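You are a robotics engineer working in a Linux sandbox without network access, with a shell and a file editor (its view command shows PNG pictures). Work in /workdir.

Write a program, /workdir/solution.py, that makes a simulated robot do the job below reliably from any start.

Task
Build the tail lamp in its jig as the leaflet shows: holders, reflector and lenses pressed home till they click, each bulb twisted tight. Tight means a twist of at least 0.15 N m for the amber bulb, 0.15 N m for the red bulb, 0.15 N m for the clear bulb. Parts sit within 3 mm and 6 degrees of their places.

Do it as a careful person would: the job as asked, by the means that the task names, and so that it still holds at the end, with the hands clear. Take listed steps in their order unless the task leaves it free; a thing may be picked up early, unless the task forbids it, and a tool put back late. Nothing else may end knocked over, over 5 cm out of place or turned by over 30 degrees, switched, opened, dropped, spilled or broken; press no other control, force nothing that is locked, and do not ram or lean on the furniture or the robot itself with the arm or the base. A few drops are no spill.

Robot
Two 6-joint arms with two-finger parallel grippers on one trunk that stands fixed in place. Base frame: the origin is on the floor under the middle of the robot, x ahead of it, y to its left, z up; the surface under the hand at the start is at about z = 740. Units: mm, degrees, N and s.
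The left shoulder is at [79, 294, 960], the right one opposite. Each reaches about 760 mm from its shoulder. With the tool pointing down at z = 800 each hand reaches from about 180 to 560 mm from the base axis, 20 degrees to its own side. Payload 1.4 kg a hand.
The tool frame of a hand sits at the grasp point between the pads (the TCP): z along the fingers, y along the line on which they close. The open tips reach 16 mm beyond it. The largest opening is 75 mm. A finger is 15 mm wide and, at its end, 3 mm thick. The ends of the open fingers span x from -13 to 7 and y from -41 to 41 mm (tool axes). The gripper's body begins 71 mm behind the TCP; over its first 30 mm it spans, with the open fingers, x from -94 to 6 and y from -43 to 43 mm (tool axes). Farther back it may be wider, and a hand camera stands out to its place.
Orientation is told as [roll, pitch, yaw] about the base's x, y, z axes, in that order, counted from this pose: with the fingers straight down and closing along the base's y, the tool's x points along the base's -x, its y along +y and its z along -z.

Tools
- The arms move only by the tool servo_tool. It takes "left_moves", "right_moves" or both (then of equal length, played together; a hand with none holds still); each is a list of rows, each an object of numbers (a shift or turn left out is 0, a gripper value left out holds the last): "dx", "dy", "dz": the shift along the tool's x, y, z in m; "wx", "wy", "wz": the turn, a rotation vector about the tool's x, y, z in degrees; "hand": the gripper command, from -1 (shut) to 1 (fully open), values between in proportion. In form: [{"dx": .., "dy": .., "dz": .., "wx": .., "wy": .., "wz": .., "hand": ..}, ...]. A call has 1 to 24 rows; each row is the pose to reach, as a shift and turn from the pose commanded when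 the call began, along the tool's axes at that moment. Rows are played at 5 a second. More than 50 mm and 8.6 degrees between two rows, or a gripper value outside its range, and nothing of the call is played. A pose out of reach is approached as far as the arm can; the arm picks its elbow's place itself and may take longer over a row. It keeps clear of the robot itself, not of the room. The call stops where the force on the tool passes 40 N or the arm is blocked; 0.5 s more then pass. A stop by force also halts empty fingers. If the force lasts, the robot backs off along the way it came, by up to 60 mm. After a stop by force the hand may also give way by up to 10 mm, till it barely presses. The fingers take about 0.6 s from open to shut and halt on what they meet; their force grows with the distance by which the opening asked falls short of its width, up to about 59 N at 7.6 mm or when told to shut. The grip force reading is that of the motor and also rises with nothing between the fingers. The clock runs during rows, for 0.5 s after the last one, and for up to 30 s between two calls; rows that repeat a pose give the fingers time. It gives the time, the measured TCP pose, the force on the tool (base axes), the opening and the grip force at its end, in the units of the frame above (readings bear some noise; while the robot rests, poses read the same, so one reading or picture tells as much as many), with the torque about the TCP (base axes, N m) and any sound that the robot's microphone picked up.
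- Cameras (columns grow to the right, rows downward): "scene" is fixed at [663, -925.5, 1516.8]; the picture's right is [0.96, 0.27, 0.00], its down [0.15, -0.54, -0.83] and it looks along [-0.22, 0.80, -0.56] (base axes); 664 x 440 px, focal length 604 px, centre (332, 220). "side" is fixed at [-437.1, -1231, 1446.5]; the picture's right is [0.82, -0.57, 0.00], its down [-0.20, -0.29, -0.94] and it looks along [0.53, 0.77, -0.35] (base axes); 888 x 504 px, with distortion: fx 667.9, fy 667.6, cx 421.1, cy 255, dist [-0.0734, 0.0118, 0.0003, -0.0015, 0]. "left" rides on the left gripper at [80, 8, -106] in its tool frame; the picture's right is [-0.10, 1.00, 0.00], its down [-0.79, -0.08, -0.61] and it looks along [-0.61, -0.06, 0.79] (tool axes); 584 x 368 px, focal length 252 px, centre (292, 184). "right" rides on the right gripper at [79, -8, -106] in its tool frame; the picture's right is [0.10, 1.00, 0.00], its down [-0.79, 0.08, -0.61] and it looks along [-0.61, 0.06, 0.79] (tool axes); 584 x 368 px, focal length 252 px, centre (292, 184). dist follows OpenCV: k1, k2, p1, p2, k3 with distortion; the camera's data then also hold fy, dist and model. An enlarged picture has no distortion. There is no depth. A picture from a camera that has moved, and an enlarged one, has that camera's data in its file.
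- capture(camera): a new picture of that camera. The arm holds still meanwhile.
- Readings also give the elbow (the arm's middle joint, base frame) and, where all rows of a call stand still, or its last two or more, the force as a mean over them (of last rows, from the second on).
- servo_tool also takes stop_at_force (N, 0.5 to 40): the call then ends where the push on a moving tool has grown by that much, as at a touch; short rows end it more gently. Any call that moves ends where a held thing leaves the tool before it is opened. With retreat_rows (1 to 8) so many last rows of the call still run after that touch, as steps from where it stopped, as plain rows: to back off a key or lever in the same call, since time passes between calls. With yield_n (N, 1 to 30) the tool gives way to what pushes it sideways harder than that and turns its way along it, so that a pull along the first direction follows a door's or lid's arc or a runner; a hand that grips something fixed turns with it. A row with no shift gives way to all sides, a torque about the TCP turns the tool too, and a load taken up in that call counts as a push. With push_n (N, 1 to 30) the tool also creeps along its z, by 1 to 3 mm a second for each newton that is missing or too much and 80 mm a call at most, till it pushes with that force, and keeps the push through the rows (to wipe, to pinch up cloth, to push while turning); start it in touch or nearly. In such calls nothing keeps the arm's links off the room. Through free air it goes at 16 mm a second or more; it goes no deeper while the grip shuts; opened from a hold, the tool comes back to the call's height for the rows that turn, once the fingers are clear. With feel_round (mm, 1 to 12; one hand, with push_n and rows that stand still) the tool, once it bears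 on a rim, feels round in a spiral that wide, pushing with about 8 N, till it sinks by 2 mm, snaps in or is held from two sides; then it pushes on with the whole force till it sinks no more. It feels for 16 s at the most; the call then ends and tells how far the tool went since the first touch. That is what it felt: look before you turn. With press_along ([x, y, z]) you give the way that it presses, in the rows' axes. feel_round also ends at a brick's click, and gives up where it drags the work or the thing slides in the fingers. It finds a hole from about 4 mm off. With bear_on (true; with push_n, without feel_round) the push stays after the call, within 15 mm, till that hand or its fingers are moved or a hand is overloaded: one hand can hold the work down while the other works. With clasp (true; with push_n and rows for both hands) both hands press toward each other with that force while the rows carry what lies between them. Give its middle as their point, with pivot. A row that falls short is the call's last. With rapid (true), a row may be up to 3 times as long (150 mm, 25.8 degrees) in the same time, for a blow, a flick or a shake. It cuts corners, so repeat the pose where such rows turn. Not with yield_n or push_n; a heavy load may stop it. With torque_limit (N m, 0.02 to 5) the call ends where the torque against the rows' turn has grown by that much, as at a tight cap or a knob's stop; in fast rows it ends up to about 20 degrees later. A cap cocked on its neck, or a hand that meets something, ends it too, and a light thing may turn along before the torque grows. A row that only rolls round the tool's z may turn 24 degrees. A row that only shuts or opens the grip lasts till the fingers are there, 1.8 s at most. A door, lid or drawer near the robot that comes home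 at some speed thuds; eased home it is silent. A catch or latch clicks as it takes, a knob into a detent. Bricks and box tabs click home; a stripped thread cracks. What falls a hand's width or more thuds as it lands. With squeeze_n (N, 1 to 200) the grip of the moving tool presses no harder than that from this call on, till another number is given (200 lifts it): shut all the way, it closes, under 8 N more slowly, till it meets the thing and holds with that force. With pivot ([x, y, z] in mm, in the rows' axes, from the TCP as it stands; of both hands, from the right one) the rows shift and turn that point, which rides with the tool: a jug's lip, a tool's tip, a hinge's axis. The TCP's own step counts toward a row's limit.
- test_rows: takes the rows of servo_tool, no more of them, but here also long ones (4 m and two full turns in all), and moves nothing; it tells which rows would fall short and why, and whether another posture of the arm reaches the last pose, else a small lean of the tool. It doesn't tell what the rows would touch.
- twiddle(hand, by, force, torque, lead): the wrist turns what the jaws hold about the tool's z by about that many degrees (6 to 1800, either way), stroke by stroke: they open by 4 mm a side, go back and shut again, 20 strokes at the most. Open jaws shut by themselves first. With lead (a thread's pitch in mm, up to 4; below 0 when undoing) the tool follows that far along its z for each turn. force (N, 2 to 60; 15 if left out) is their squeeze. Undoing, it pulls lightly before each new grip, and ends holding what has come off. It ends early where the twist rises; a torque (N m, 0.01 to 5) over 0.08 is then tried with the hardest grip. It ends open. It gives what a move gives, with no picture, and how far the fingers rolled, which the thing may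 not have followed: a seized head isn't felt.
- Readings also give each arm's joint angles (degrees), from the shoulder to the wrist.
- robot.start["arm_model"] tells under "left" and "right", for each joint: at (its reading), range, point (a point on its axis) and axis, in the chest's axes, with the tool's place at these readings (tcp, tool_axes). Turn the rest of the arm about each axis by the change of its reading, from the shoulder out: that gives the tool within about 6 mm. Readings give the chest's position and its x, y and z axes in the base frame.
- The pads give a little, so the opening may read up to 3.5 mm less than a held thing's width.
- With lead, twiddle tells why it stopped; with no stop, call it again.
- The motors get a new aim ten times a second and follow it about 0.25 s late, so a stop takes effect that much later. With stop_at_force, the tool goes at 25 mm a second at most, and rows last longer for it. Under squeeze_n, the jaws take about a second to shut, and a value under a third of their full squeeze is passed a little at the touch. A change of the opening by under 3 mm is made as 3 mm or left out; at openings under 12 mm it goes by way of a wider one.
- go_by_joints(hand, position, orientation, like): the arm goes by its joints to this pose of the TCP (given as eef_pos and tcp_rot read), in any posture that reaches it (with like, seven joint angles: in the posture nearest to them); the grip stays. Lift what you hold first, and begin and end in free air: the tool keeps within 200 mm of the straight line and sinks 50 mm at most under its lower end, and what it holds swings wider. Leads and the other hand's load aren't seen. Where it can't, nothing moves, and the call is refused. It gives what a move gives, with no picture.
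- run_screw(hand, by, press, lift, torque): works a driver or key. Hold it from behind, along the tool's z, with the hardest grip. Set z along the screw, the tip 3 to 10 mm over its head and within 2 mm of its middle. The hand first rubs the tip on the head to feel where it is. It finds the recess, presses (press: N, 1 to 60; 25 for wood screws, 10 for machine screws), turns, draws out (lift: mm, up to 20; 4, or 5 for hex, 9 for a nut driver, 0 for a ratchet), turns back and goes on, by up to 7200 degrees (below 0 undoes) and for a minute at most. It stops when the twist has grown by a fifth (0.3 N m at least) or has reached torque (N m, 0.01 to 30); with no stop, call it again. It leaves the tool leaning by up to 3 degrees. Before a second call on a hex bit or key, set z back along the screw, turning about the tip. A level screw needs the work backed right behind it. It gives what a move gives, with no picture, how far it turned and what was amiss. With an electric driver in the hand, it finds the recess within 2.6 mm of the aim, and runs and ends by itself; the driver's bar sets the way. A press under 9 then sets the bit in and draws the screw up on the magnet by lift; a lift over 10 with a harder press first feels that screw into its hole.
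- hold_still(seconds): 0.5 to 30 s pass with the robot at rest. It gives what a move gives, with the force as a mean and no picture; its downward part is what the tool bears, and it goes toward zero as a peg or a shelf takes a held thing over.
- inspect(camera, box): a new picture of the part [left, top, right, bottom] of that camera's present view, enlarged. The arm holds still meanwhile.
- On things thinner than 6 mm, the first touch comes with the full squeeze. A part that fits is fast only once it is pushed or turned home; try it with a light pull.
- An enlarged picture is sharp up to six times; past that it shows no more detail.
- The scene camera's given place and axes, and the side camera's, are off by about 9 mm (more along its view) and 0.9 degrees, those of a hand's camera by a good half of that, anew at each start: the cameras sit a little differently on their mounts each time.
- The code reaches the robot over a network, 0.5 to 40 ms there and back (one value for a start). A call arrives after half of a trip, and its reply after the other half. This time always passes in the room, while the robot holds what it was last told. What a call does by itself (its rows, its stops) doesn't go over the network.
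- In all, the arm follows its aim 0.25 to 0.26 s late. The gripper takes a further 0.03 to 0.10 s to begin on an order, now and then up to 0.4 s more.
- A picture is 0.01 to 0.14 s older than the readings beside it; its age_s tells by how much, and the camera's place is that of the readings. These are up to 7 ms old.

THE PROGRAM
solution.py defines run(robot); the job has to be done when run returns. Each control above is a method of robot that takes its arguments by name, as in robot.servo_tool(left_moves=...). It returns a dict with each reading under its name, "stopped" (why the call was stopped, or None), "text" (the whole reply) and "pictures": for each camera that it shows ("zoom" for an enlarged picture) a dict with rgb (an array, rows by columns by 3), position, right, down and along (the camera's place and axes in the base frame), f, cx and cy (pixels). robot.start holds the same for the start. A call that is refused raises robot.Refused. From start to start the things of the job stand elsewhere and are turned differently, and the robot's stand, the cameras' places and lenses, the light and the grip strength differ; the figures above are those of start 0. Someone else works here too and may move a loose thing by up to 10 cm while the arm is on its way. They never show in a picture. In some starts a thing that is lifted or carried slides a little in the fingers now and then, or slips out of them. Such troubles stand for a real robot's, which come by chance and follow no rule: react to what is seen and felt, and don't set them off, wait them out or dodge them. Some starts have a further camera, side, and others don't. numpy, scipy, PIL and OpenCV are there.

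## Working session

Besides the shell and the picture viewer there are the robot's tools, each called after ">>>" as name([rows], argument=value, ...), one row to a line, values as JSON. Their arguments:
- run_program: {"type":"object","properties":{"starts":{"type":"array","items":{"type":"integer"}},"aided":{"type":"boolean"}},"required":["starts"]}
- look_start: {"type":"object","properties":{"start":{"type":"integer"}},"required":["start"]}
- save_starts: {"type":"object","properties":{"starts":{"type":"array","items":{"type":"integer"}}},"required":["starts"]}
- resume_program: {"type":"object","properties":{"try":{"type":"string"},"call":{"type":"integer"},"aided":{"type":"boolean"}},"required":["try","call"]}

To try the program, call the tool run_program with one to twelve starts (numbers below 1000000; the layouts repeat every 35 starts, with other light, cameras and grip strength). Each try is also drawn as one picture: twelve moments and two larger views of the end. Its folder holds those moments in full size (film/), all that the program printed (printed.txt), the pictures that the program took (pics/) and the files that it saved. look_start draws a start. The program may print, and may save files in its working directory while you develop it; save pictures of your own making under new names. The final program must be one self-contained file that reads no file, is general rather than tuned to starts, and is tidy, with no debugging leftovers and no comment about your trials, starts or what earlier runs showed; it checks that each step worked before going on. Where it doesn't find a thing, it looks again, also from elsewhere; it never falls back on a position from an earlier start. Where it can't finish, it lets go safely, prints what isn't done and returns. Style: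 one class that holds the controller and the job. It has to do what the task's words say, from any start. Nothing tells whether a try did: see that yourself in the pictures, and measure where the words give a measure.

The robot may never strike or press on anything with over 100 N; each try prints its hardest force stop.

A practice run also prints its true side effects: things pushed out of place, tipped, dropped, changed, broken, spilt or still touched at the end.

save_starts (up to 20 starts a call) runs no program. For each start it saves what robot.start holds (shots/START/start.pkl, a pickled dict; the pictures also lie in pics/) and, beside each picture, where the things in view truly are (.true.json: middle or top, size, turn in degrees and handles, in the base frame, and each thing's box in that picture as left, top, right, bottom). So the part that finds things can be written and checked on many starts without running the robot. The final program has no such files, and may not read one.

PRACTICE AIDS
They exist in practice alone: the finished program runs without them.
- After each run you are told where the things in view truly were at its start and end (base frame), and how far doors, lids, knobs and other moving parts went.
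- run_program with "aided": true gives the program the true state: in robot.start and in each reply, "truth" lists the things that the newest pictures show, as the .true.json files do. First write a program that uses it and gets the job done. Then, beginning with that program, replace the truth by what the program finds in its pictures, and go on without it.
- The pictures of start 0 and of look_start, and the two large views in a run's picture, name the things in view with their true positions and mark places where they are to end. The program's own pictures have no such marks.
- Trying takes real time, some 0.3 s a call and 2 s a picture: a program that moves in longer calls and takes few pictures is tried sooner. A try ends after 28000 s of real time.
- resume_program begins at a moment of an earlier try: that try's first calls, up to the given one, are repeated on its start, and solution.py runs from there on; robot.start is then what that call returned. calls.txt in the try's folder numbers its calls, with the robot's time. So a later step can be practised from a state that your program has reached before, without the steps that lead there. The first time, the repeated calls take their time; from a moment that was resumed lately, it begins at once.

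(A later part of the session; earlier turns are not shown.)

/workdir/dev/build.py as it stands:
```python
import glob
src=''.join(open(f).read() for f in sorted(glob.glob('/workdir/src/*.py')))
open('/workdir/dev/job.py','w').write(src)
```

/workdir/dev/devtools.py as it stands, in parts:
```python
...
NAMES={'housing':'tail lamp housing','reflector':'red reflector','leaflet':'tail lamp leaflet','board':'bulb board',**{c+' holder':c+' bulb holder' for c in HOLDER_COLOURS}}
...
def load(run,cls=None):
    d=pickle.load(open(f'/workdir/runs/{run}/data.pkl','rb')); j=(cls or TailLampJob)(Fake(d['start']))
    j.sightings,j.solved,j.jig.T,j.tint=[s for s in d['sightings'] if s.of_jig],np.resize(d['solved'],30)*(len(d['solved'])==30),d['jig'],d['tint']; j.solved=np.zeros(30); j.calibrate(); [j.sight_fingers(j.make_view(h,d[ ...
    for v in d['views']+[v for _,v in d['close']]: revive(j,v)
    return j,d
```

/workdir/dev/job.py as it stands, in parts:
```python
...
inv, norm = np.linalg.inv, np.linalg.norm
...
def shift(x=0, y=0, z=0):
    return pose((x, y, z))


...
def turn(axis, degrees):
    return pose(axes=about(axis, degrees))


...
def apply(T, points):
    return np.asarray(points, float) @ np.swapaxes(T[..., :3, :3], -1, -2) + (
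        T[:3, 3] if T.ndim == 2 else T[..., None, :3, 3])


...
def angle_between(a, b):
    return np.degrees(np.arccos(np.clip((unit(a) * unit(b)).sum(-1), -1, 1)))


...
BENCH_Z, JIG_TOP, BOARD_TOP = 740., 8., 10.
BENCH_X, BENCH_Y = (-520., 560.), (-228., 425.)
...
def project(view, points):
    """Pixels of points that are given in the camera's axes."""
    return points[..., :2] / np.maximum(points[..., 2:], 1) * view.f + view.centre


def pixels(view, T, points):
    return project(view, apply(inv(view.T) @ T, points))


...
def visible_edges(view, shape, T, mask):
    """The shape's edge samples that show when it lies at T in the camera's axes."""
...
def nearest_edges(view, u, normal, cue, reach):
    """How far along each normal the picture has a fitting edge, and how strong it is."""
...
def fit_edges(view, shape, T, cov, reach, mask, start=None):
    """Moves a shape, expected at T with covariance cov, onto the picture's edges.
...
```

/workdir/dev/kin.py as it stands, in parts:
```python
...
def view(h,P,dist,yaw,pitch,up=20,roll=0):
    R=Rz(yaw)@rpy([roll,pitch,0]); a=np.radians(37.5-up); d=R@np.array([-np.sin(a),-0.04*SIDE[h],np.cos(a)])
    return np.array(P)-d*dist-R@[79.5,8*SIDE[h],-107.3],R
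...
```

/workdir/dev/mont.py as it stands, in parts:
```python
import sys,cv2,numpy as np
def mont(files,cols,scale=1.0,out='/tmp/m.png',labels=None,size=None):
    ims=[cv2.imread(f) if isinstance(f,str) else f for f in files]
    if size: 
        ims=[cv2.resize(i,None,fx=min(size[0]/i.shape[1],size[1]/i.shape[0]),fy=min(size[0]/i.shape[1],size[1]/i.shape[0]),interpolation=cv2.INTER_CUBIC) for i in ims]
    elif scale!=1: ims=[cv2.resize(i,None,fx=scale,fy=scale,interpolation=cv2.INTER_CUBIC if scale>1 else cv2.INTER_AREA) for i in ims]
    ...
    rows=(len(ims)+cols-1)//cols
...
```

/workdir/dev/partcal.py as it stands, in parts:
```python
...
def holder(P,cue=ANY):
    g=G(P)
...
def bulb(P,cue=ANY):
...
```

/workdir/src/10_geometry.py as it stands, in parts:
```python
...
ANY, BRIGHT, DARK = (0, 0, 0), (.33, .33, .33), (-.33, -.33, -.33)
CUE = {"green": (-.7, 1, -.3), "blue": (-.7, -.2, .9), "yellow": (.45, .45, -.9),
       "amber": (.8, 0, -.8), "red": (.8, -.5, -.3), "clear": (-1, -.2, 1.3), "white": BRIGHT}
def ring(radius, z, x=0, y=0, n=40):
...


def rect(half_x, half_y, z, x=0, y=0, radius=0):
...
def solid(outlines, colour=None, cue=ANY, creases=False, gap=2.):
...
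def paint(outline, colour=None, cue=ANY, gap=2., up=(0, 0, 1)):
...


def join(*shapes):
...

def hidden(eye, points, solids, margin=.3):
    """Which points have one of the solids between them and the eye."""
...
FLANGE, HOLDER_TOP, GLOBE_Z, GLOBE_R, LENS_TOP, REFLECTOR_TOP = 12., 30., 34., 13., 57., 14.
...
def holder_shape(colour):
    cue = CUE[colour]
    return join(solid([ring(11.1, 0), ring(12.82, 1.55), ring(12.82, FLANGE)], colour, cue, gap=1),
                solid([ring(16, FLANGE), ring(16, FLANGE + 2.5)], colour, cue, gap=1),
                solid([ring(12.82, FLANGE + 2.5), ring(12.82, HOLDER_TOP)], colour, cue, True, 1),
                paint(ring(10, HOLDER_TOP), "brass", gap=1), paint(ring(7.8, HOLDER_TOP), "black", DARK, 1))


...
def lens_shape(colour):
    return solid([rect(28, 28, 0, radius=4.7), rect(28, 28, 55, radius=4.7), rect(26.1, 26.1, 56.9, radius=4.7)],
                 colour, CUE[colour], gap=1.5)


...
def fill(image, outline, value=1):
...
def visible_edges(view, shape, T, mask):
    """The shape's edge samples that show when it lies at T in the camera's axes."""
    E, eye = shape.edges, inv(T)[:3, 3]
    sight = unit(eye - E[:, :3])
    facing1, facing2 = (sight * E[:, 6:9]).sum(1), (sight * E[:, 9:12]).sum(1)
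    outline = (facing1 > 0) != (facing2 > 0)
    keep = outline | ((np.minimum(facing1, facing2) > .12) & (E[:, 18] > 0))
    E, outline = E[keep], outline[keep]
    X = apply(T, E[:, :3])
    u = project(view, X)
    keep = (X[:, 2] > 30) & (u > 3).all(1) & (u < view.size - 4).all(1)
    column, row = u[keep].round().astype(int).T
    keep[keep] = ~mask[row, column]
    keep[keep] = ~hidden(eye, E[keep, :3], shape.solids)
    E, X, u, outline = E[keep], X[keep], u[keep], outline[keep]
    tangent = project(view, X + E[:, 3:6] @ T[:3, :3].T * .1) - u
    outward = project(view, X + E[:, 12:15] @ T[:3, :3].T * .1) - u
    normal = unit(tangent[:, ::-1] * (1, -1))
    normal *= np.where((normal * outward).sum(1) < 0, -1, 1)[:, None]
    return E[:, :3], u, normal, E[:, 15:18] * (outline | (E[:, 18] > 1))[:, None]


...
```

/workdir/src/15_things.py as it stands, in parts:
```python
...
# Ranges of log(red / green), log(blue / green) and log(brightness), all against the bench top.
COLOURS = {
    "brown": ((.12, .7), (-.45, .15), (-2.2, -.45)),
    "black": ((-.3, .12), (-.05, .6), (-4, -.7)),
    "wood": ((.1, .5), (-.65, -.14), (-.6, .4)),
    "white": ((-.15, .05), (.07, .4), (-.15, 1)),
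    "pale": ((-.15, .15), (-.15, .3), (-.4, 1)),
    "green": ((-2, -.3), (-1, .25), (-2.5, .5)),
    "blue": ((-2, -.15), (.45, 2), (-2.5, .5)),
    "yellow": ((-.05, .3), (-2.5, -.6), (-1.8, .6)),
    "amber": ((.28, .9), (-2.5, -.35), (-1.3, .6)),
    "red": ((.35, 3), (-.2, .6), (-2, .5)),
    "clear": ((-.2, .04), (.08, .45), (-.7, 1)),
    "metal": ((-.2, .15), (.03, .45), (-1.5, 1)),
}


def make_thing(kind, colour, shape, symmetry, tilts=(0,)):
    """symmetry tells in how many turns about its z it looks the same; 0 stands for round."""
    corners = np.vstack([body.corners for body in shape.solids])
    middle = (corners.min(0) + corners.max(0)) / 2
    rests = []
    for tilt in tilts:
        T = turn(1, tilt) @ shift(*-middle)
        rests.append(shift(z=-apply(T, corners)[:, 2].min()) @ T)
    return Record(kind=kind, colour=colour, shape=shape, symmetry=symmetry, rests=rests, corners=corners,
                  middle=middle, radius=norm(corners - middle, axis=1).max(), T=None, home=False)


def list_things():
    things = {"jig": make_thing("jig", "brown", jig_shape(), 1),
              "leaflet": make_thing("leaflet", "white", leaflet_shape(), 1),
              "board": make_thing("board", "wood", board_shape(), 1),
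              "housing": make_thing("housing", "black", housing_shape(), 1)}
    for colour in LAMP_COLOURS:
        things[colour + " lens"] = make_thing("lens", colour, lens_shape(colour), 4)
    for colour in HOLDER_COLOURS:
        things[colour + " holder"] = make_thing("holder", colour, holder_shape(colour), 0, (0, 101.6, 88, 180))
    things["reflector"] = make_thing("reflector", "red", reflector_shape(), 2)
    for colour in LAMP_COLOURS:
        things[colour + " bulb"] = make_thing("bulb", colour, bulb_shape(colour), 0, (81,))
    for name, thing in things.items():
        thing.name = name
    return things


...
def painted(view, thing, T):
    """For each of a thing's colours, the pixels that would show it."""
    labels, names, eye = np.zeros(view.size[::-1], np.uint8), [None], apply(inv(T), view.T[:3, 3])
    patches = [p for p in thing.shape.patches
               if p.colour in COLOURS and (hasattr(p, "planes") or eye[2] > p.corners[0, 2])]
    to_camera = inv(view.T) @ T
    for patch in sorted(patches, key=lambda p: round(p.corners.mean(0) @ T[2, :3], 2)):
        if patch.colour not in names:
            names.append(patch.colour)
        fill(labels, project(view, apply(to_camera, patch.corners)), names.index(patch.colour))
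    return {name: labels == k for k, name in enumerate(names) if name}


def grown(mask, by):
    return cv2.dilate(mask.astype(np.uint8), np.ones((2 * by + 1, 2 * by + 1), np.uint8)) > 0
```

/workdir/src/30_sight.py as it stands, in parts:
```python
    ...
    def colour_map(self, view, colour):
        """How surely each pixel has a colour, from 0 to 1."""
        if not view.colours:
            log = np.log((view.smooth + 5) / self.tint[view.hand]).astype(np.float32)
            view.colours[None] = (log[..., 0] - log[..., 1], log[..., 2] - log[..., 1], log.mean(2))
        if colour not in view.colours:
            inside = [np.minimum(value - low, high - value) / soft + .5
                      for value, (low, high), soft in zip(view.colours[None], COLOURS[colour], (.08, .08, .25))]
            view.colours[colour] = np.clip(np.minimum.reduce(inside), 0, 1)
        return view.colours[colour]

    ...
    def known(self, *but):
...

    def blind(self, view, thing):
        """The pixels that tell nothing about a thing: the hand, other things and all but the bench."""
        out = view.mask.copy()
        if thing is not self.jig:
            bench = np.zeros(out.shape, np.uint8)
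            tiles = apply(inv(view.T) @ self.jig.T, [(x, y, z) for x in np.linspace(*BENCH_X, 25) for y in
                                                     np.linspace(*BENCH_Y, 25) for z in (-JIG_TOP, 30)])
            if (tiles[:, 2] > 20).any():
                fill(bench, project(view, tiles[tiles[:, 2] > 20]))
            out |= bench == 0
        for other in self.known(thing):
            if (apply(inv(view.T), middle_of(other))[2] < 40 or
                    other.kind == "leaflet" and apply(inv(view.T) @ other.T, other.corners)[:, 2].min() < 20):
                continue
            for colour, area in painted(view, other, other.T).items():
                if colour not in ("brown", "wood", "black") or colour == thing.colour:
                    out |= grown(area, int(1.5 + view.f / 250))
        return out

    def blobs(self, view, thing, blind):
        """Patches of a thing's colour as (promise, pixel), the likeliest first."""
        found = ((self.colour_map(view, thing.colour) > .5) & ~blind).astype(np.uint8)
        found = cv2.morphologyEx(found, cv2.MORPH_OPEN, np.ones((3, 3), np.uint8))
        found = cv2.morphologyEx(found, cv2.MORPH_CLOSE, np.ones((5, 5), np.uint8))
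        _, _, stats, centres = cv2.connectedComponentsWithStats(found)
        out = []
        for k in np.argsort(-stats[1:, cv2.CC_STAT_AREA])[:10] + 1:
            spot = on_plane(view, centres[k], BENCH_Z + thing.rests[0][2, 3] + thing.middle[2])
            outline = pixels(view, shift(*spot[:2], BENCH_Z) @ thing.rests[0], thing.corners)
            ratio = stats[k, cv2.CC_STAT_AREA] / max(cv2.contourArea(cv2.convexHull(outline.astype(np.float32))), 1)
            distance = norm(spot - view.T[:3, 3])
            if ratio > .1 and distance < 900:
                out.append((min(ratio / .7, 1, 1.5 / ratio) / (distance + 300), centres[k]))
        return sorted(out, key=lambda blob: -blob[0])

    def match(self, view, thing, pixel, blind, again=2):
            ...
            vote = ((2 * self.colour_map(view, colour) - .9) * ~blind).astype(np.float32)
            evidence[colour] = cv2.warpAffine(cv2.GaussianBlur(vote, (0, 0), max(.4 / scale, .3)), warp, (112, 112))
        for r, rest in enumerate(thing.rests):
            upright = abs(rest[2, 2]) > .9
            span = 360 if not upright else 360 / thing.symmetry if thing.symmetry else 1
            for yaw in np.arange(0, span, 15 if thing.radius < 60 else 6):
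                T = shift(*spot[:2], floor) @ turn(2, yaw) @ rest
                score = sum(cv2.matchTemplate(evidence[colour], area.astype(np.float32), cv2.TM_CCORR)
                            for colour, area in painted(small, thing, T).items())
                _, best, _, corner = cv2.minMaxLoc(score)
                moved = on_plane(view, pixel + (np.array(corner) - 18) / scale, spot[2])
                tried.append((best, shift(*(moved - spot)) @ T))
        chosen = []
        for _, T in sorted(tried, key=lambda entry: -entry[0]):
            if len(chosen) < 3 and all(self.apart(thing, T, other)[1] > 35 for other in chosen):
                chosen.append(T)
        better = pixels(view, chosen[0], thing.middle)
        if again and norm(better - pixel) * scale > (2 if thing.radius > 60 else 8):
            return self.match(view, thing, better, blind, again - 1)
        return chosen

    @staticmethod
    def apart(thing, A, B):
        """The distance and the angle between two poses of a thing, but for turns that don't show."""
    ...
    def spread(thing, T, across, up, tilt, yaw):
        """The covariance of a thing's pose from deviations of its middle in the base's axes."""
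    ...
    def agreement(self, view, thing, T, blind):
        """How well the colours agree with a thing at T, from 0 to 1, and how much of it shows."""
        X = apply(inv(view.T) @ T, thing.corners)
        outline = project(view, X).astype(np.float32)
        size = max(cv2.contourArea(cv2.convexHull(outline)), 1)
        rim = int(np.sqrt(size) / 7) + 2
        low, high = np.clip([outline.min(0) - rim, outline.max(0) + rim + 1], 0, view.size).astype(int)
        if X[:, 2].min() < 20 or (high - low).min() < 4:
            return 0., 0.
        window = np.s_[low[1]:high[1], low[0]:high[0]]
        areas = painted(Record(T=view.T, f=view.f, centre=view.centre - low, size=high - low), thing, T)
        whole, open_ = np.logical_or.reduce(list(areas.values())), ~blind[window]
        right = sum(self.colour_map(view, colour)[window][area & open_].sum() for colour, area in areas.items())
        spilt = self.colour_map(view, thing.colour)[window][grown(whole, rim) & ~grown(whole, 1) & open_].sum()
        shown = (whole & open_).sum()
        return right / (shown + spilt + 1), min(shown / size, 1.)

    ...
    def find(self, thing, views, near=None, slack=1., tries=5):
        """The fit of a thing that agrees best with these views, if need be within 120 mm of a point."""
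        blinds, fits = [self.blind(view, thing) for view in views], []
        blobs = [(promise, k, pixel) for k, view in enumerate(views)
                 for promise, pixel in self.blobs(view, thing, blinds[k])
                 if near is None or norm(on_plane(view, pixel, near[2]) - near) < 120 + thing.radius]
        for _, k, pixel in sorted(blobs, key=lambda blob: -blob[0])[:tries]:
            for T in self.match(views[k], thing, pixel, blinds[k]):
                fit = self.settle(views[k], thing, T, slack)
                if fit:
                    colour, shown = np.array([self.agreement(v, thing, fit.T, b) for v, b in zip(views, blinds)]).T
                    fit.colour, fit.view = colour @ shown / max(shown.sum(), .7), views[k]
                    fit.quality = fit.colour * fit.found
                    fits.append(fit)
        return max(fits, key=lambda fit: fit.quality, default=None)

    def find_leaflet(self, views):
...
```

View /tmp/lens.png

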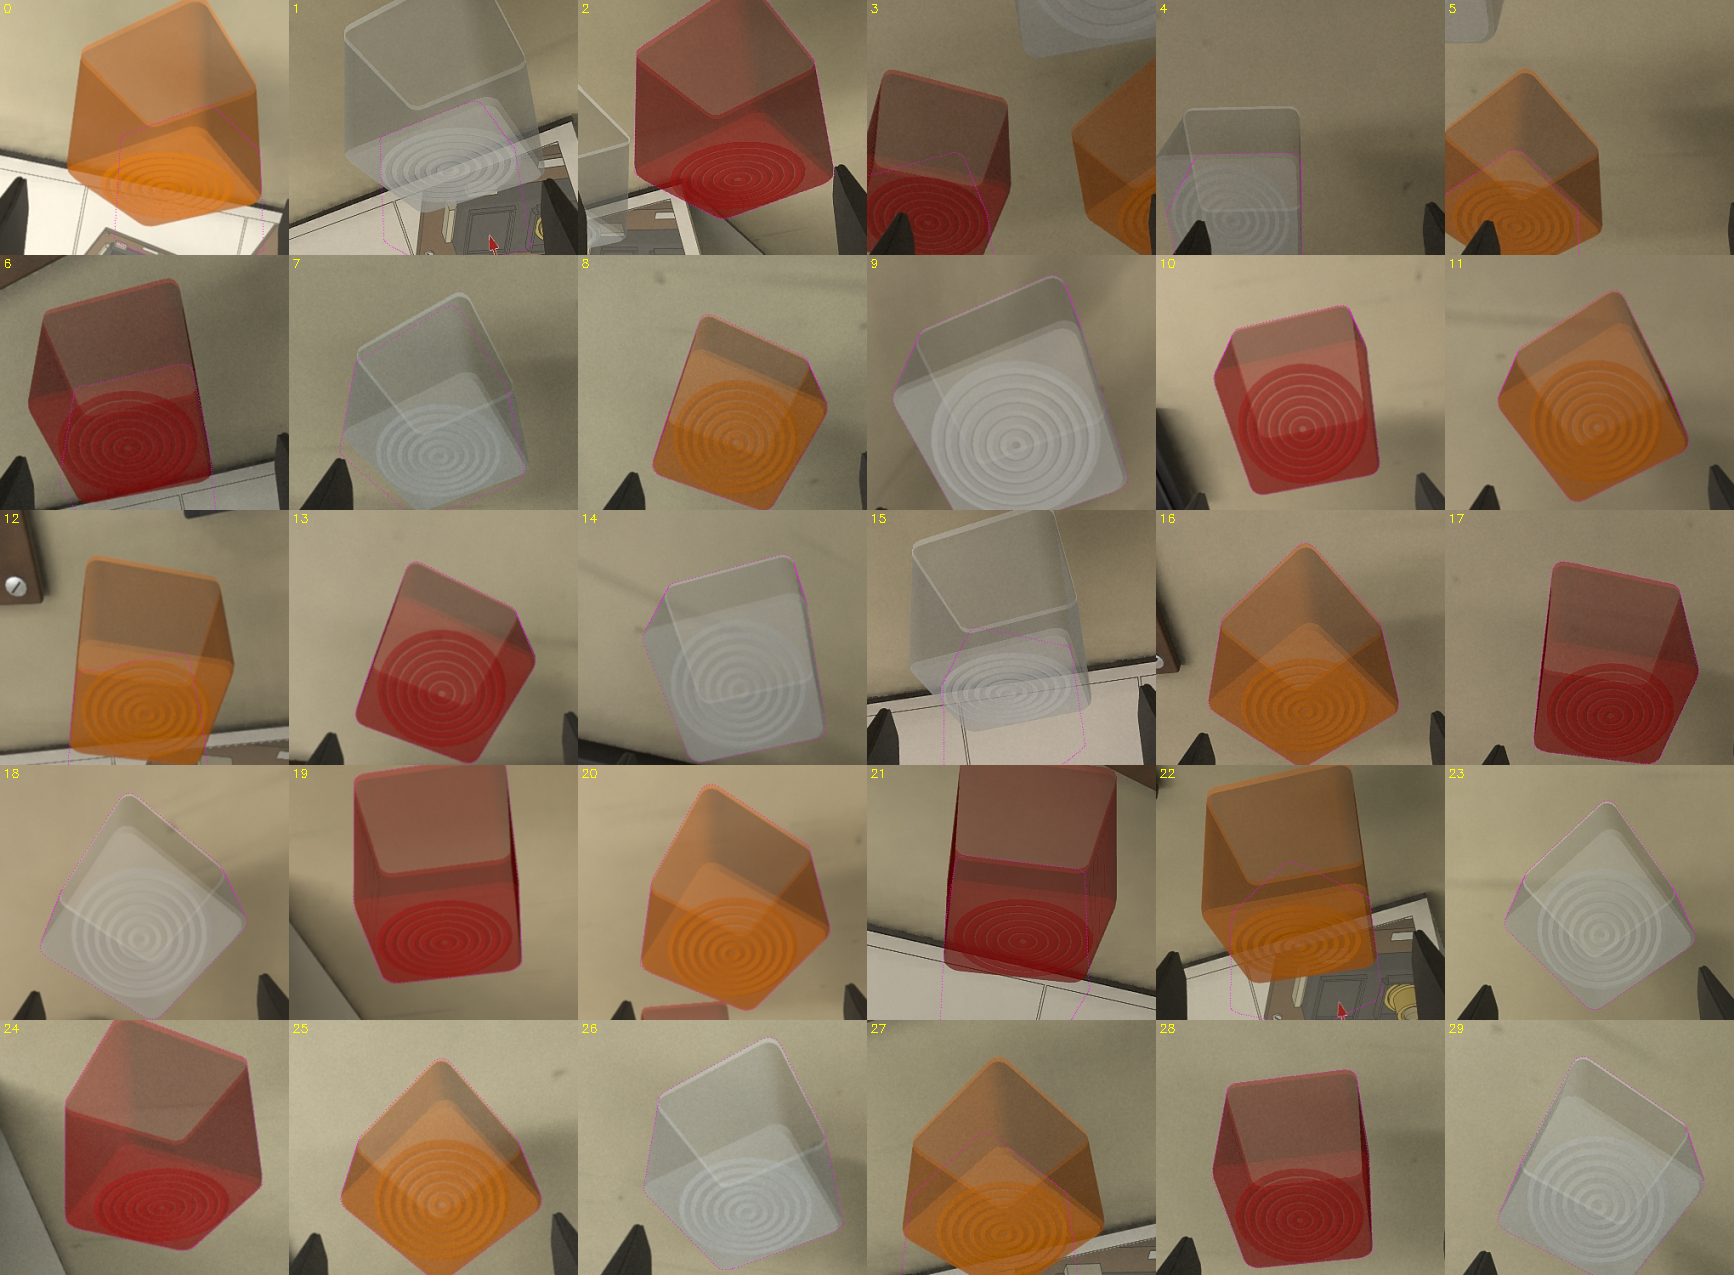

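```bash
cd /workdir; python3 - <<'E'
import cv2
im=cv2.imread('/tmp/holder.png'); cv2.imwrite('/tmp/m.png',im[:765])
E
```

```text
(no output)
```

View /tmp/m.png

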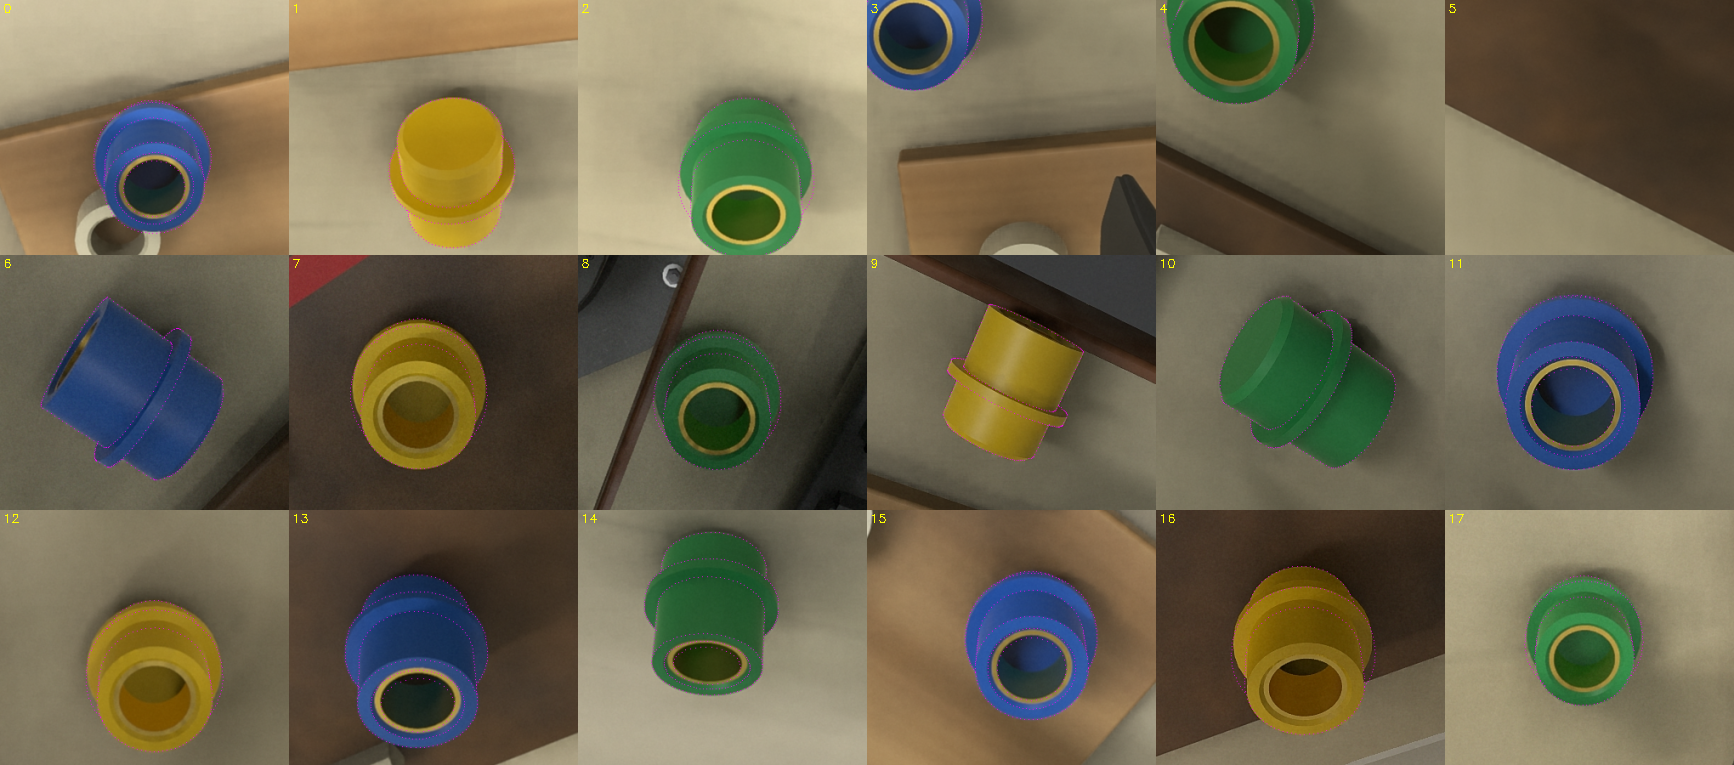

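```bash
cd /workdir; python3 - <<'E'
p='/workdir/src/10_geometry.py'; s=open(p).read()
s=s.replace('''paint(ring(10, HOLDER_TOP), "brass", gap=1), paint(ring(7.8, HOLDER_TOP), "black", DARK, 1))''',
'''paint(ring(9, HOLDER_TOP - 1), gap=1), paint(ring(7.8, HOLDER_TOP - 1), "bore", DARK, 1))''')
s=s.replace('''    return solid([rect(28, 28, 0, radius=4.7), rect(28, 28, 55, radius=4.7), rect(26.1, 26.1, 56.9, radius=4.7)],
                 colour, CUE[colour], gap=1.5)''','''    outlines = [rect(half, half, z, radius=4.7) for half, z in ((28, 0), (28, 55), (26.1, LENS_TOP))]
    return join(solid(outlines, colour + " glass", CUE[colour], gap=1.5),
                paint(rect(27.5, 27.5, 55.8, radius=4.7), None, CUE[colour], 3))''')
s=s.replace('''    keep[keep] = ~hidden(eye, E[keep, :3], shape.solids)
    E, X, u, outline = E[keep], X[keep], u[keep], outline[keep]
''','''    keep[keep] = ~hidden(eye, E[keep, :3] + 1.3 * E[keep, 6:9] * (E[keep, 18:] > 1), shape.solids)
    E, X, u, outline = E[keep], X[keep], u[keep], outline[keep]
    if len({body.colour for body in shape.solids}) == 1:
        outline &= ~hidden(eye, 2 * E[:, :3] - eye, shape.solids)
''')
open(p,'w').write(s)
p='/workdir/src/15_things.py'; s=open(p).read()
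a=s.index('COLOURS = {'); b=s.index('def make_thing')
s=s[:a]+'''COLOURS = {
    "brown": ((.12, .55), (-.4, .15), (-2.2, -.45)),
    "black": ((-.2, .1), (-.05, .5), (-4, -.7)),
    "wood": ((.1, .4), (-.6, -.12), (-1, .4)),
    "white": ((-.15, .05), (.07, .4), (-.6, 1)),
    "pale": ((-.15, .1), (-.15, .3), (-.5, 1)),
    "green": ((-2, -.25), (-1.2, .1), (-2.5, .5)),
    "blue": ((-2, -.15), (.35, 2), (-2.5, .5)),
    "yellow": ((0, .3), (-4, -.62), (-2, .6)),
    "amber": ((.33, .8), (-4, -.62), (-2, .6)),
    "red": ((.58, 3), (-.25, .6), (-2.5, .5)),
    "clear": ((-.2, .04), (.06, .3), (-.65, 1)),
    "metal": ((-.2, .1), (.03, .3), (-1, 1)),
    "amber glass": ((.09, .65), (-1.6, -.085), (-1.3, .6)),
    "red glass": ((.1, 1.6), (-.09, .2), (-1.6, .5)),
    "clear glass": ((-.2, .02), (.03, .3), (-.7, 1)),
}


def alike(one, other):
    """Whether two colours can be taken for each other."""
    return all(a[0] < b[1] - .05 and b[0] < a[1] - .05 for a, b in zip(COLOURS[one], COLOURS[other]))


'''+s[b:]
s=s.replace('make_thing("lens", colour,','make_thing("lens", colour + " glass",')
s=s.replace('''    patches = [p for p in thing.shape.patches
               if p.colour in COLOURS and (hasattr(p, "planes") or eye[2] > p.corners[0, 2])]''','''    patches = [p for p in thing.shape.patches if p.colour and (hasattr(p, "planes") or eye[2] > p.corners[0, 2])]''')
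s=s.replace("for k, name in enumerate(names) if name}","for k, name in enumerate(names) if name in COLOURS}")
open(p,'w').write(s)
p='/workdir/src/30_sight.py'; s=open(p).read()
s=s.replace("(.08, .08, .25))]","(.04, .04, .25))]")
s=s.replace('''                if colour not in ("brown", "wood", "black") or colour == thing.colour:
                    out |= grown(area, int(1.5 + view.f / 250))''','''                if other.kind == "leaflet":
                    out |= grown(area, int(view.f / 40))
                elif colour not in ("brown", "wood", "black") or alike(colour, thing.colour):
                    out |= grown(area, int(1.5 + view.f / 250))''')
s=s.replace('''        return max(fits, key=lambda fit: fit.quality, default=None)
''','''        return max(fits, key=lambda fit: fit.quality * np.sqrt(fit.hits.sum()), default=None)
''')
s=s.replace("grown(whole, rim) & ~grown(whole, 1) & open_","grown(whole, rim) & ~grown(solid_area, 1) & open_").replace('''        right = sum(self.colour_map(view, colour)[window]''','''        solid_area = whole.astype(np.uint8)
        fill(solid_area, outline - low) if thing.kind == "holder" else None
        right = sum(self.colour_map(view, colour)[window]''')
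open(p,'w').write(s)
E
python3 - <<'E'
p='/workdir/src/30_sight.py'; s=open(p).read()
s=s.replace('''        solid_area = whole.astype(np.uint8)
        fill(solid_area, outline - low) if thing.kind == "holder" else None
''','').replace("~grown(solid_area, 1)","~grown(whole, 1)")
s=s.replace("right = sum(self.colour_map(view, colour)[window][area & open_].sum() for colour, area in areas.items())",
"right = sum((self.colour_map(view, colour)[window] if colour in COLOURS else area)[area & open_].sum()\n                    for colour, area in areas.items())")
s=s.replace("for colour, area in painted(small, thing, T).items())","for colour, area in painted(small, thing, T).items() if colour in evidence)")
s=s.replace('''elif colour not in ("brown", "wood", "black") or alike''','''elif colour not in ("brown", "wood", "black") or alike''')
open(p,'w').write(s)
p='/workdir/src/15_things.py'; s=open(p).read()
s=s.replace("for k, name in enumerate(names) if name in COLOURS}","for k, name in enumerate(names) if name}")
open(p,'w').write(s)
E
python3 dev/build.py; python3 dev/evalclose.py
```

```text
008_start4 [  6.3 -98.6   0.7] 
   close: 
008_start17 [ 15.5 -91.8  -0.2] yellow holder q0.80 c0.88 e[ 23.9 -74.5   0.1] t1/0; amber bulb q0.23 c0.42 e[ 3.3 -4.1 -2.9] t80/99
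   close: reflector q0.93 c0.94 e[ 1.9 -3.  -6.4] t8/0; blue holder q0.51 c0.74 e[-4.  -1.2  0.2] t179/0; clear bulb q0.58 c0.85 e[-0.7 -2.1 -6.9] t81/104; amber bulb q0.47 c0.71 e[ 5.2 -2.1 -8.7] t83/99; green holder q0.53 c0.79 e[-3.9 -1.5  1.8] t178/0
009_start0 [ -8.  -92.4  -0.7] 
   close: 
009_start12 [ -0.6 -94.4   0.7] 
   close: yellow holder q0.22 c0.35 e[ 0.5 -2.3 -0.9] t104/102
009_start16 [ -2.8 -90.1  -1.3] amber bulb q0.48 c0.71 e[  3.  -12.3   1.6] t82/81; red bulb q0.37 c0.66 e[288.7 527.4   0.5] t80/81
   close: green holder NONE
009_start21 [  5.2 -94.9  -0.3] amber bulb q0.57 c0.82 e[-16.4  -1.4   1.9] t82/81
   close: clear bulb q0.62 c0.91 e[-2.8  1.3 -2.9] t82/102
009_start28 [  4.7 -99.   -1.5] red bulb q0.49 c0.78 e[501.6 294.3   1. ] t81/81
   close: green holder q0.58 c0.85 e[-4.9 -1.6  2.4] t179/0; yellow holder q0.57 c0.84 e[-1.4 -0.5 -2.1] t177/0
009_start32 [  1.5 -98.2  -1.5] 
   close: 
009_start13 [  7.7 -90.8  -1.2] red bulb q0.55 c0.83 e[465.9 447.2  -9.6] t81/81
   close: clear bulb q0.79 c0.92 e[ 7.4 -1.5 -2.9] t82/81; red lens q0.99 c1.00 e[ 6.6  3.7 -0.5] t1/0
009_start29 [  0.6 -86.9  -0.8] amber bulb q0.54 c0.56 e[10.  -1.4 -4.8] t82/81; red bulb q0.42 c0.56 e[-5.1 -8.4  4. ] t81/81
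   close: clear bulb q0.60 c0.90 e[-0.5  0.4 -3.8] t82/102; yellow holder q0.59 c0.85 e[ 2.   1.1 -1.7] t177/0; amber lens q0.98 c1.00 e[ 8.5 -0.5  1.9] t1/0
```

```bash
cd /workdir; python3 - <<'E'
p='/workdir/src/30_sight.py'; s=open(p).read()
a=s.index('    def blind('); b=s.index('    def blobs(')
s=s[:a]+'''    def blind(self, view, thing):
        """The pixels that tell nothing about a thing: the hand, other things and all but the bench."""
        out = view.mask.copy()
        if thing is not self.jig:
            out |= ~covered(view, self.jig.T, [(x, y, z) for x in np.linspace(*BENCH_X, 25)
                                               for y in np.linspace(*BENCH_Y, 25) for z in (-JIG_TOP, 30)])
        for other in self.known(thing):
            if other.kind == "leaflet":
                out |= grown(covered(view, other.T, other.shape.edges[:, :3]), int(view.f / 40))
            elif apply(inv(view.T) @ other.T, other.corners)[:, 2].min() > 20:
                for colour, area in painted(view, other, other.T).items():
                    if colour not in ("brown", "wood", "black") or alike(colour, thing.colour):
                        out |= grown(area, int(1.5 + view.f / 250))
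        return out

'''+s[b:]
s=s.replace("tried.append((best, shift(*(moved - spot)) @ T))","tried.append((best, r, shift(*(moved - spot)) @ T))")
s=s.replace('''        chosen = []
        for _, T in sorted(tried, key=lambda entry: -entry[0]):
            if len(chosen) < 3 and all(self.apart(thing, T, other)[1] > 35 for other in chosen):
                chosen.append(T)
        better = pixels(view, chosen[0], thing.middle)
''','''        tried.sort(key=lambda entry: -entry[0])
        chosen = [tried[0][1:]]
        for score, r, T in tried:
            same = [other for k, other in chosen if k == r]
            if score > .75 * tried[0][0] and len(same) < 3 and all(self.apart(thing, T, U)[1] > 40 for U in same):
                chosen.append((r, T))
        better = pixels(view, chosen[0][1], thing.middle)
''')
s=s.replace('''again - 1)
        return chosen
''','''again - 1)
        return [T for _, T in chosen]
''')
open(p,'w').write(s)
p='/workdir/src/15_things.py'; s=open(p).read()
s=s.replace('''def grown(''','''def covered(view, T, points):
    """The pixels behind the hull of those points that lie before the camera."""
    area, X = np.zeros(view.size[::-1], np.uint8), apply(inv(view.T) @ T, points)
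    if (X[:, 2] > 20).any():
        fill(area, project(view, X[X[:, 2] > 20]))
    return area > 0


def grown(''')
open(p,'w').write(s)
E
python3 dev/build.py; python3 dev/evalclose.py; cat > /tmp/t5.py <<'E'
import sys; sys.path.insert(0,'/workdir/dev')
from devtools import *
saved=pickle.load(open('/tmp/closefits.pkl','rb')); E={}; last=None
for run,name,T,bad in saved:
    if run!=last: j,d=load(run); last=run
    n=NAMES.get(name,name); v=dict(d['close'])[n]; t=j.things[name]; tr=d['truth'][n]
    f=fit_edges(v,t.shape,T,j.spread(t,T,10,10,15,15),3*v.f/200,v.mask)
    if f and abs(angle_between(T[:3,2],(0,0,1))-tr['tilt'])<30 and f.found>.5:
        C=inv(f.information+inv(j.spread(t,T,10,10,15,15)))
        E.setdefault(t.kind+(' '+t.colour if t.kind=='bulb' else ''),[]).append((apply(f.T,t.middle)[2]-tr['centre'][2],angle_between(f.T[:3,2],(0,0,1))-tr['tilt'],f.found))
for k,e in E.items(): e=np.array(e); print(k,len(e),np.median(e,0),e.std(0),e[:,1] if 'bulb' in k else '')
E
python3 /tmp/t5.py
```

```text
008_start4 [  6.3 -98.6   0.7] 
   close: 
008_start17 [ 15.5 -91.8  -0.2] yellow holder q0.80 c0.88 e[ 23.9 -74.5   0.1] t1/0; amber bulb q0.23 c0.42 e[ 3.3 -4.1 -2.9] t80/99
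   close: reflector q0.93 c0.94 e[ 1.9 -3.  -6.4] t8/0; clear bulb q0.58 c0.85 e[-0.7 -2.1 -6.9] t81/104; amber bulb q0.47 c0.71 e[ 5.2 -2.1 -8.7] t83/99
009_start0 [ -8.  -92.4  -0.7] 
   close: 
009_start12 [ -0.6 -94.4   0.7] 
   close: yellow holder q0.21 c0.34 e[-0.1 -2.4 -0.7] t97/102
009_start16 [ -2.8 -90.1  -1.3] amber bulb q0.48 c0.71 e[  3.  -12.3   1.6] t82/81; red bulb q0.27 c0.51 e[ 1.8 -1.1 -0. ] t81/81
   close: green holder NONE
009_start21 [  5.2 -94.9  -0.3] amber bulb q0.57 c0.82 e[-16.4  -1.4   1.9] t82/81
   close: clear bulb q0.62 c0.91 e[-2.8  1.3 -2.9] t82/102
009_start28 [  4.7 -99.   -1.5] 
   close: 
009_start32 [  1.5 -98.2  -1.5] 
   close: 
009_start13 [  7.7 -90.8  -1.2] 
   close: clear bulb q0.79 c0.92 e[ 7.4 -1.5 -2.9] t82/81; red lens q0.99 c1.00 e[ 6.6  3.7 -0.5] t1/0
009_start29 [  0.6 -86.9  -0.8] amber bulb q0.54 c0.56 e[10.  -1.4 -4.8] t82/81; red bulb q0.42 c0.56 e[-5.1 -8.4  4. ] t81/81
   close: clear bulb q0.60 c0.90 e[-0.5  0.4 -3.8] t82/102; amber lens q0.98 c1.00 e[ 8.5 -0.5  1.9] t1/0
bulb clear 10 [-0.6  3.8  0.9] [2.4 3.9 0. ] [ 4.5 -1.4 10.9  3.6  2.1 10.   4.   3.3  0.   8.7]
holder 29 [-0.3  0.7  1. ] [1.5 0.5 0.1] 
bulb red 10 [-2.   4.4  0.9] [3.  2.9 0.1] [ 4.9 -0.6  4.6  3.1  5.3  2.8 -3.5  4.1  6.3  5.8]
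reflector 10 [-5.   3.8  0.9] [1.7 2.4 0.1] 
lens 30 [-1.1  1.   1. ] [1.2 0.6 0. ] 
bulb amber 10 [-3.4  3.2  0.9] [1.6 2.4 0. ] [ 1.5  0.7  4.4  3.2  3.1  6.  -1.3  6.2  5.1  1.1]
housing 10 [-0.1  0.7  0.8] [1.3 0.3 0. ] 
```

```bash
cd /workdir; python3 - <<'E'
import cv2,numpy as np
a=cv2.imread('/tmp/reflector.png')[:255]; b=cv2.imread('/tmp/bulb.png')[510:1020]; c=cv2.imread('/tmp/reflector.png')[255:510]
cv2.imwrite('/tmp/m.png',np.vstack([a,c,b]))
E
```

```text
(no output)
```

View /tmp/m.png

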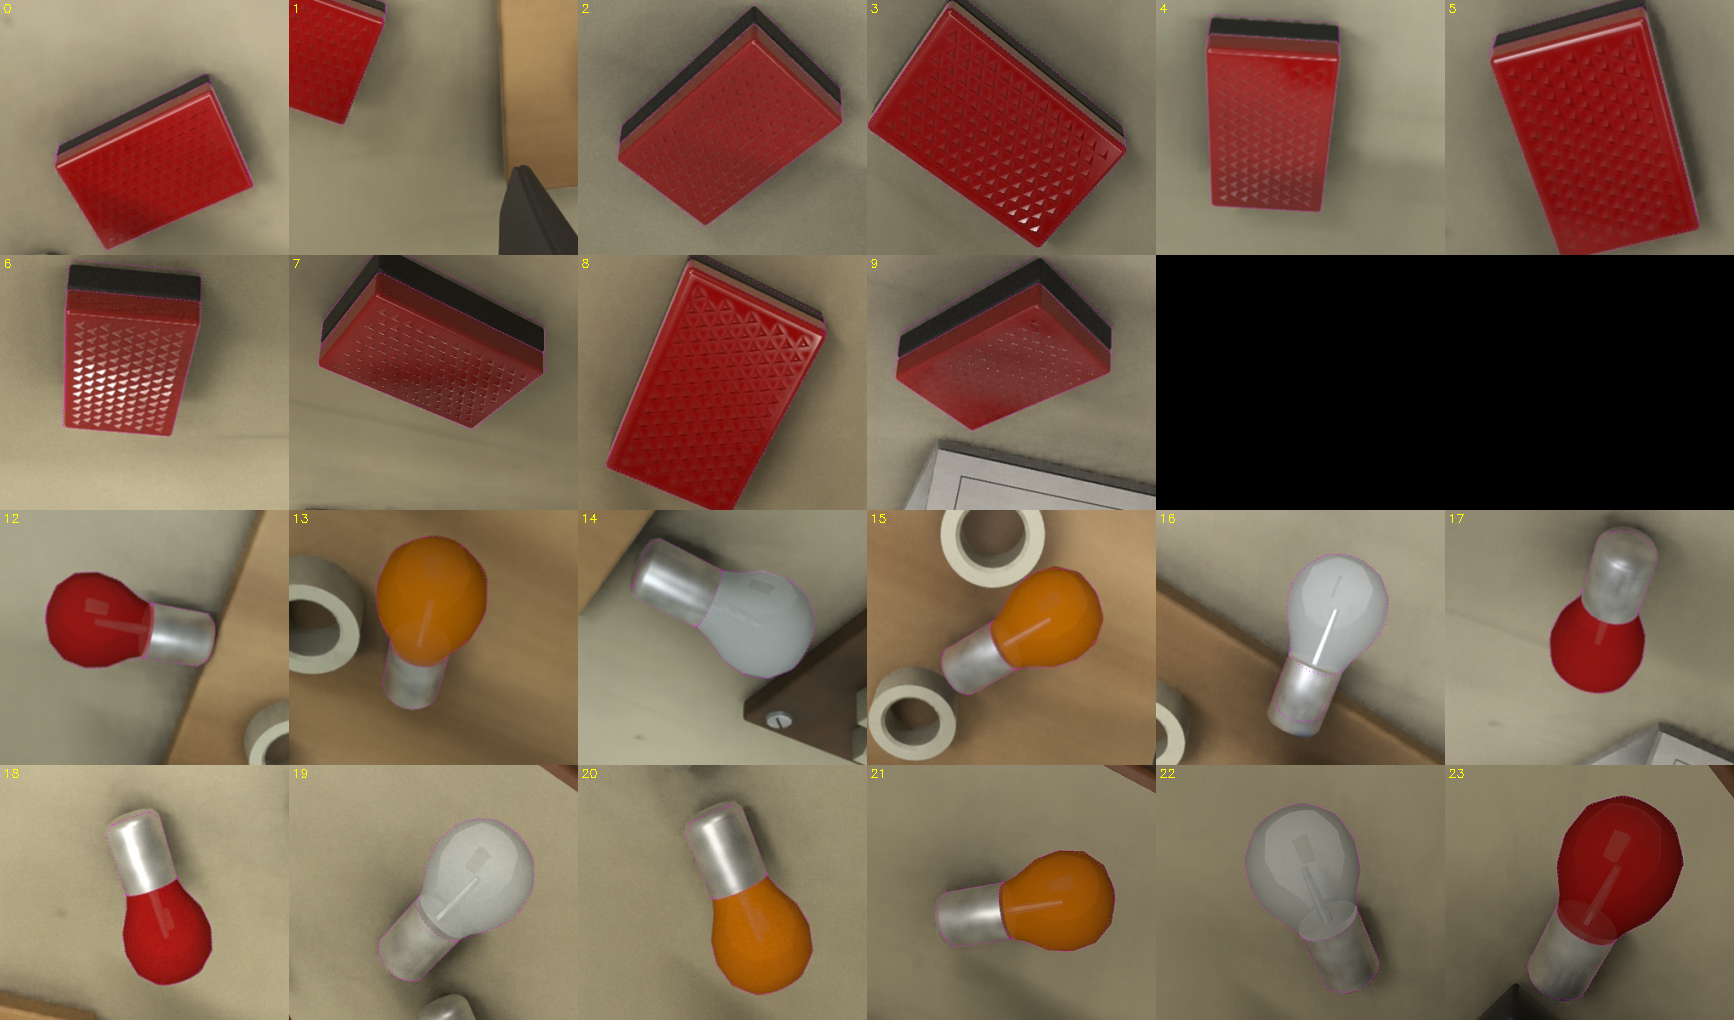

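```bash
cd /workdir; cat > dev/shapefit.py <<'E'
import sys; sys.path.insert(0,'/workdir/dev')
from devtools import *
from scipy.optimize import minimize
saved=pickle.load(open('/tmp/closefits.pkl','rb')); kind=sys.argv[1]; data=[]; last=None
for run,name,T,bad in saved:
    if kind not in name or bad: continue
    if run!=last: j,d=load(run); last=run
    n=NAMES.get(name,name); v=dict(d['close'])[n]; t=j.things[name]; tr=d['truth'][n]
    if kind=='bulb' and tr['tilt']!=81: continue
    yaw=np.degrees(np.arctan2(*T[1::-1,2 if kind=='bulb' else 0])); c=apply(T,t.middle)
    data.append([v,t,shift(c[0],c[1],tr['centre'][2])@turn(2,yaw)@turn(1,tr['tilt'])@shift(*-t.middle)])
def make(p,col):
    if kind=='bulb':
        return join(solid([ring(p[0]-p[1],0),ring(p[0],p[1]),ring(p[0],p[2])],'metal',gap=1),solid([ring(p[3],p[2])]+[ring(r,z,n=32) for r,z in zip(p[4:10],(26,30,34,38,42,45))]+[ring(1,p[10],n=32)],col,CUE[col],gap=1))
    return join(solid([rect(p[0],p[1],z) for z in (0,p[2])],'black',DARK,gap=1),solid([rect(p[3],p[4],p[2]),rect(p[3],p[4],p[5]-p[6]),rect(p[3]-p[6],p[4]-p[6],p[5])],'red',CUE['red'],gap=1))
p=np.array([7.5,1.8,18,7.3,10.3,12.3,13,12.2,10,6.5,47] if kind=='bulb' else [15,23,7,15,23,14,.6])
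def misses(p,refit=False):
    S={c:make(p,c) for c in {t.colour for _,t,_ in data}}; out=[]
    for e in data:
        v,t,T=e[:3]
        f=fit_edges(v,S[t.colour],T,j.spread(t,T,10,1,.3,10),4,v.mask,e[3] if len(e)>3 else None)
        if refit: e[3:]=[f.T]
        X,u,nn,c=visible_edges(v,S[t.colour],inv(v.T)@f.T,v.mask); o,s=nearest_edges(v,u,nn,c,4)
        out.append((1-np.exp(-o**2/2)*(s>1)).mean())
    return np.mean(out)
print(len(data),misses(p,True))
for h in(.6,.4,.25,.15):
    for i in range(len(p)):
        e=np.eye(len(p))[i]*h; a,b,c=misses(p-e),misses(p),misses(p+e)
        p=p+e*(np.clip(.5*(a-c)/(a-2*b+c),-1.5,1.5) if a-2*b+c>1e-5 else np.sign(a-c))
    print(misses(p,True),p.round(2).tolist())
E=[]
for v,t,T,F in data:
    f=fit_edges(v,make(p,t.colour),T,j.spread(t,T,10,10,15,15),6,v.mask,F); E.append((apply(f.T,t.middle)[2]-apply(T,t.middle)[2],angle_between(f.T[:3,2],(0,0,1))-angle_between(T[:3,2],(0,0,1)),f.found))
print(np.median(E,0),np.std(E,0))
E
(python3 dev/shapefit.py bulb > /tmp/b.txt &  python3 dev/shapefit.py reflector > /tmp/r.txt; wait); cat /tmp/b.txt /tmp/r.txt
```

```text
25 0.3552197749901542
9 0.43412028419358517Traceback (most recent call last):
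  File "/workdir/dev/shapefit.py", line 29, in <module>
    e=np.eye(len(p))[i]*h; a,b,c=misses(p-e),misses(p),misses(p+e)
                                 ~~~~~~^^^^^
  File "/workdir/dev/shapefit.py", line 18, in misses
    S={c:make(p,c) for c in {t.colour for _,t,_ in data}}; out=[]
                                          ^^^^^
ValueError: too many values to unpack (expected 3)
Traceback (most recent call last):
  File "/workdir/dev/shapefit.py", line 29, in <module>
    e=np.eye(len(p))[i]*h; a,b,c=misses(p-e),misses(p),misses(p+e)
                                 ~~~~~~^^^^^
  File "/workdir/dev/shapefit.py", line 18, in misses
    S={c:make(p,c) for c in {t.colour for _,t,_ in data}}; out=[]
                                          ^^^^^
ValueError: too many values to unpack (expected 3)
```

```bash
cd /workdir; sed -i 's/for _,t,_ in data}/for _,t,*_ in data}/' dev/shapefit.py; export OMP_NUM_THREADS=1; (python3 dev/shapefit.py bulb > /tmp/b.txt &  python3 dev/shapefit.py reflector > /tmp/r.txt; wait); cat /tmp/b.txt /tmp/r.txt
```

```text
25 0.3552197749901542
0.24299534461527433 [7.51, 1.2, 18.12, 7.08, 10.0, 12.16, 12.28, 12.27, 10.2, 7.4, 46.79]
0.19620087744365866 [7.51, 1.26, 18.3, 7.03, 10.4, 12.17, 12.68, 12.15, 10.3, 7.37, 46.9]
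0.19182653364141303 [7.5, 1.45, 18.32, 7.0, 10.28, 12.08, 12.65, 12.12, 10.33, 7.37, 46.93]
0.18746178616216086 [7.5, 1.63, 18.41, 6.98, 10.2, 12.05, 12.63, 12.1, 10.3, 7.39, 46.95]
[-0.4 -0.   1. ] [2.  1.2 0.1]
9 0.43412028419358517
0.3950805472969235 [14.98, 23.29, 7.25, 14.92, 22.87, 13.42, 1.2]
0.33432576633651245 [14.9, 22.69, 7.65, 14.93, 22.8, 13.74, 1.5]
0.32984242038207556 [15.02, 22.64, 7.66, 14.97, 22.77, 13.69, 1.66]
0.3310446555230076 [15.24, 22.64, 7.67, 14.97, 22.78, 13.77, 1.64]
[-1.8  1.5  0.9] [1.9 1.3 0.2]
```

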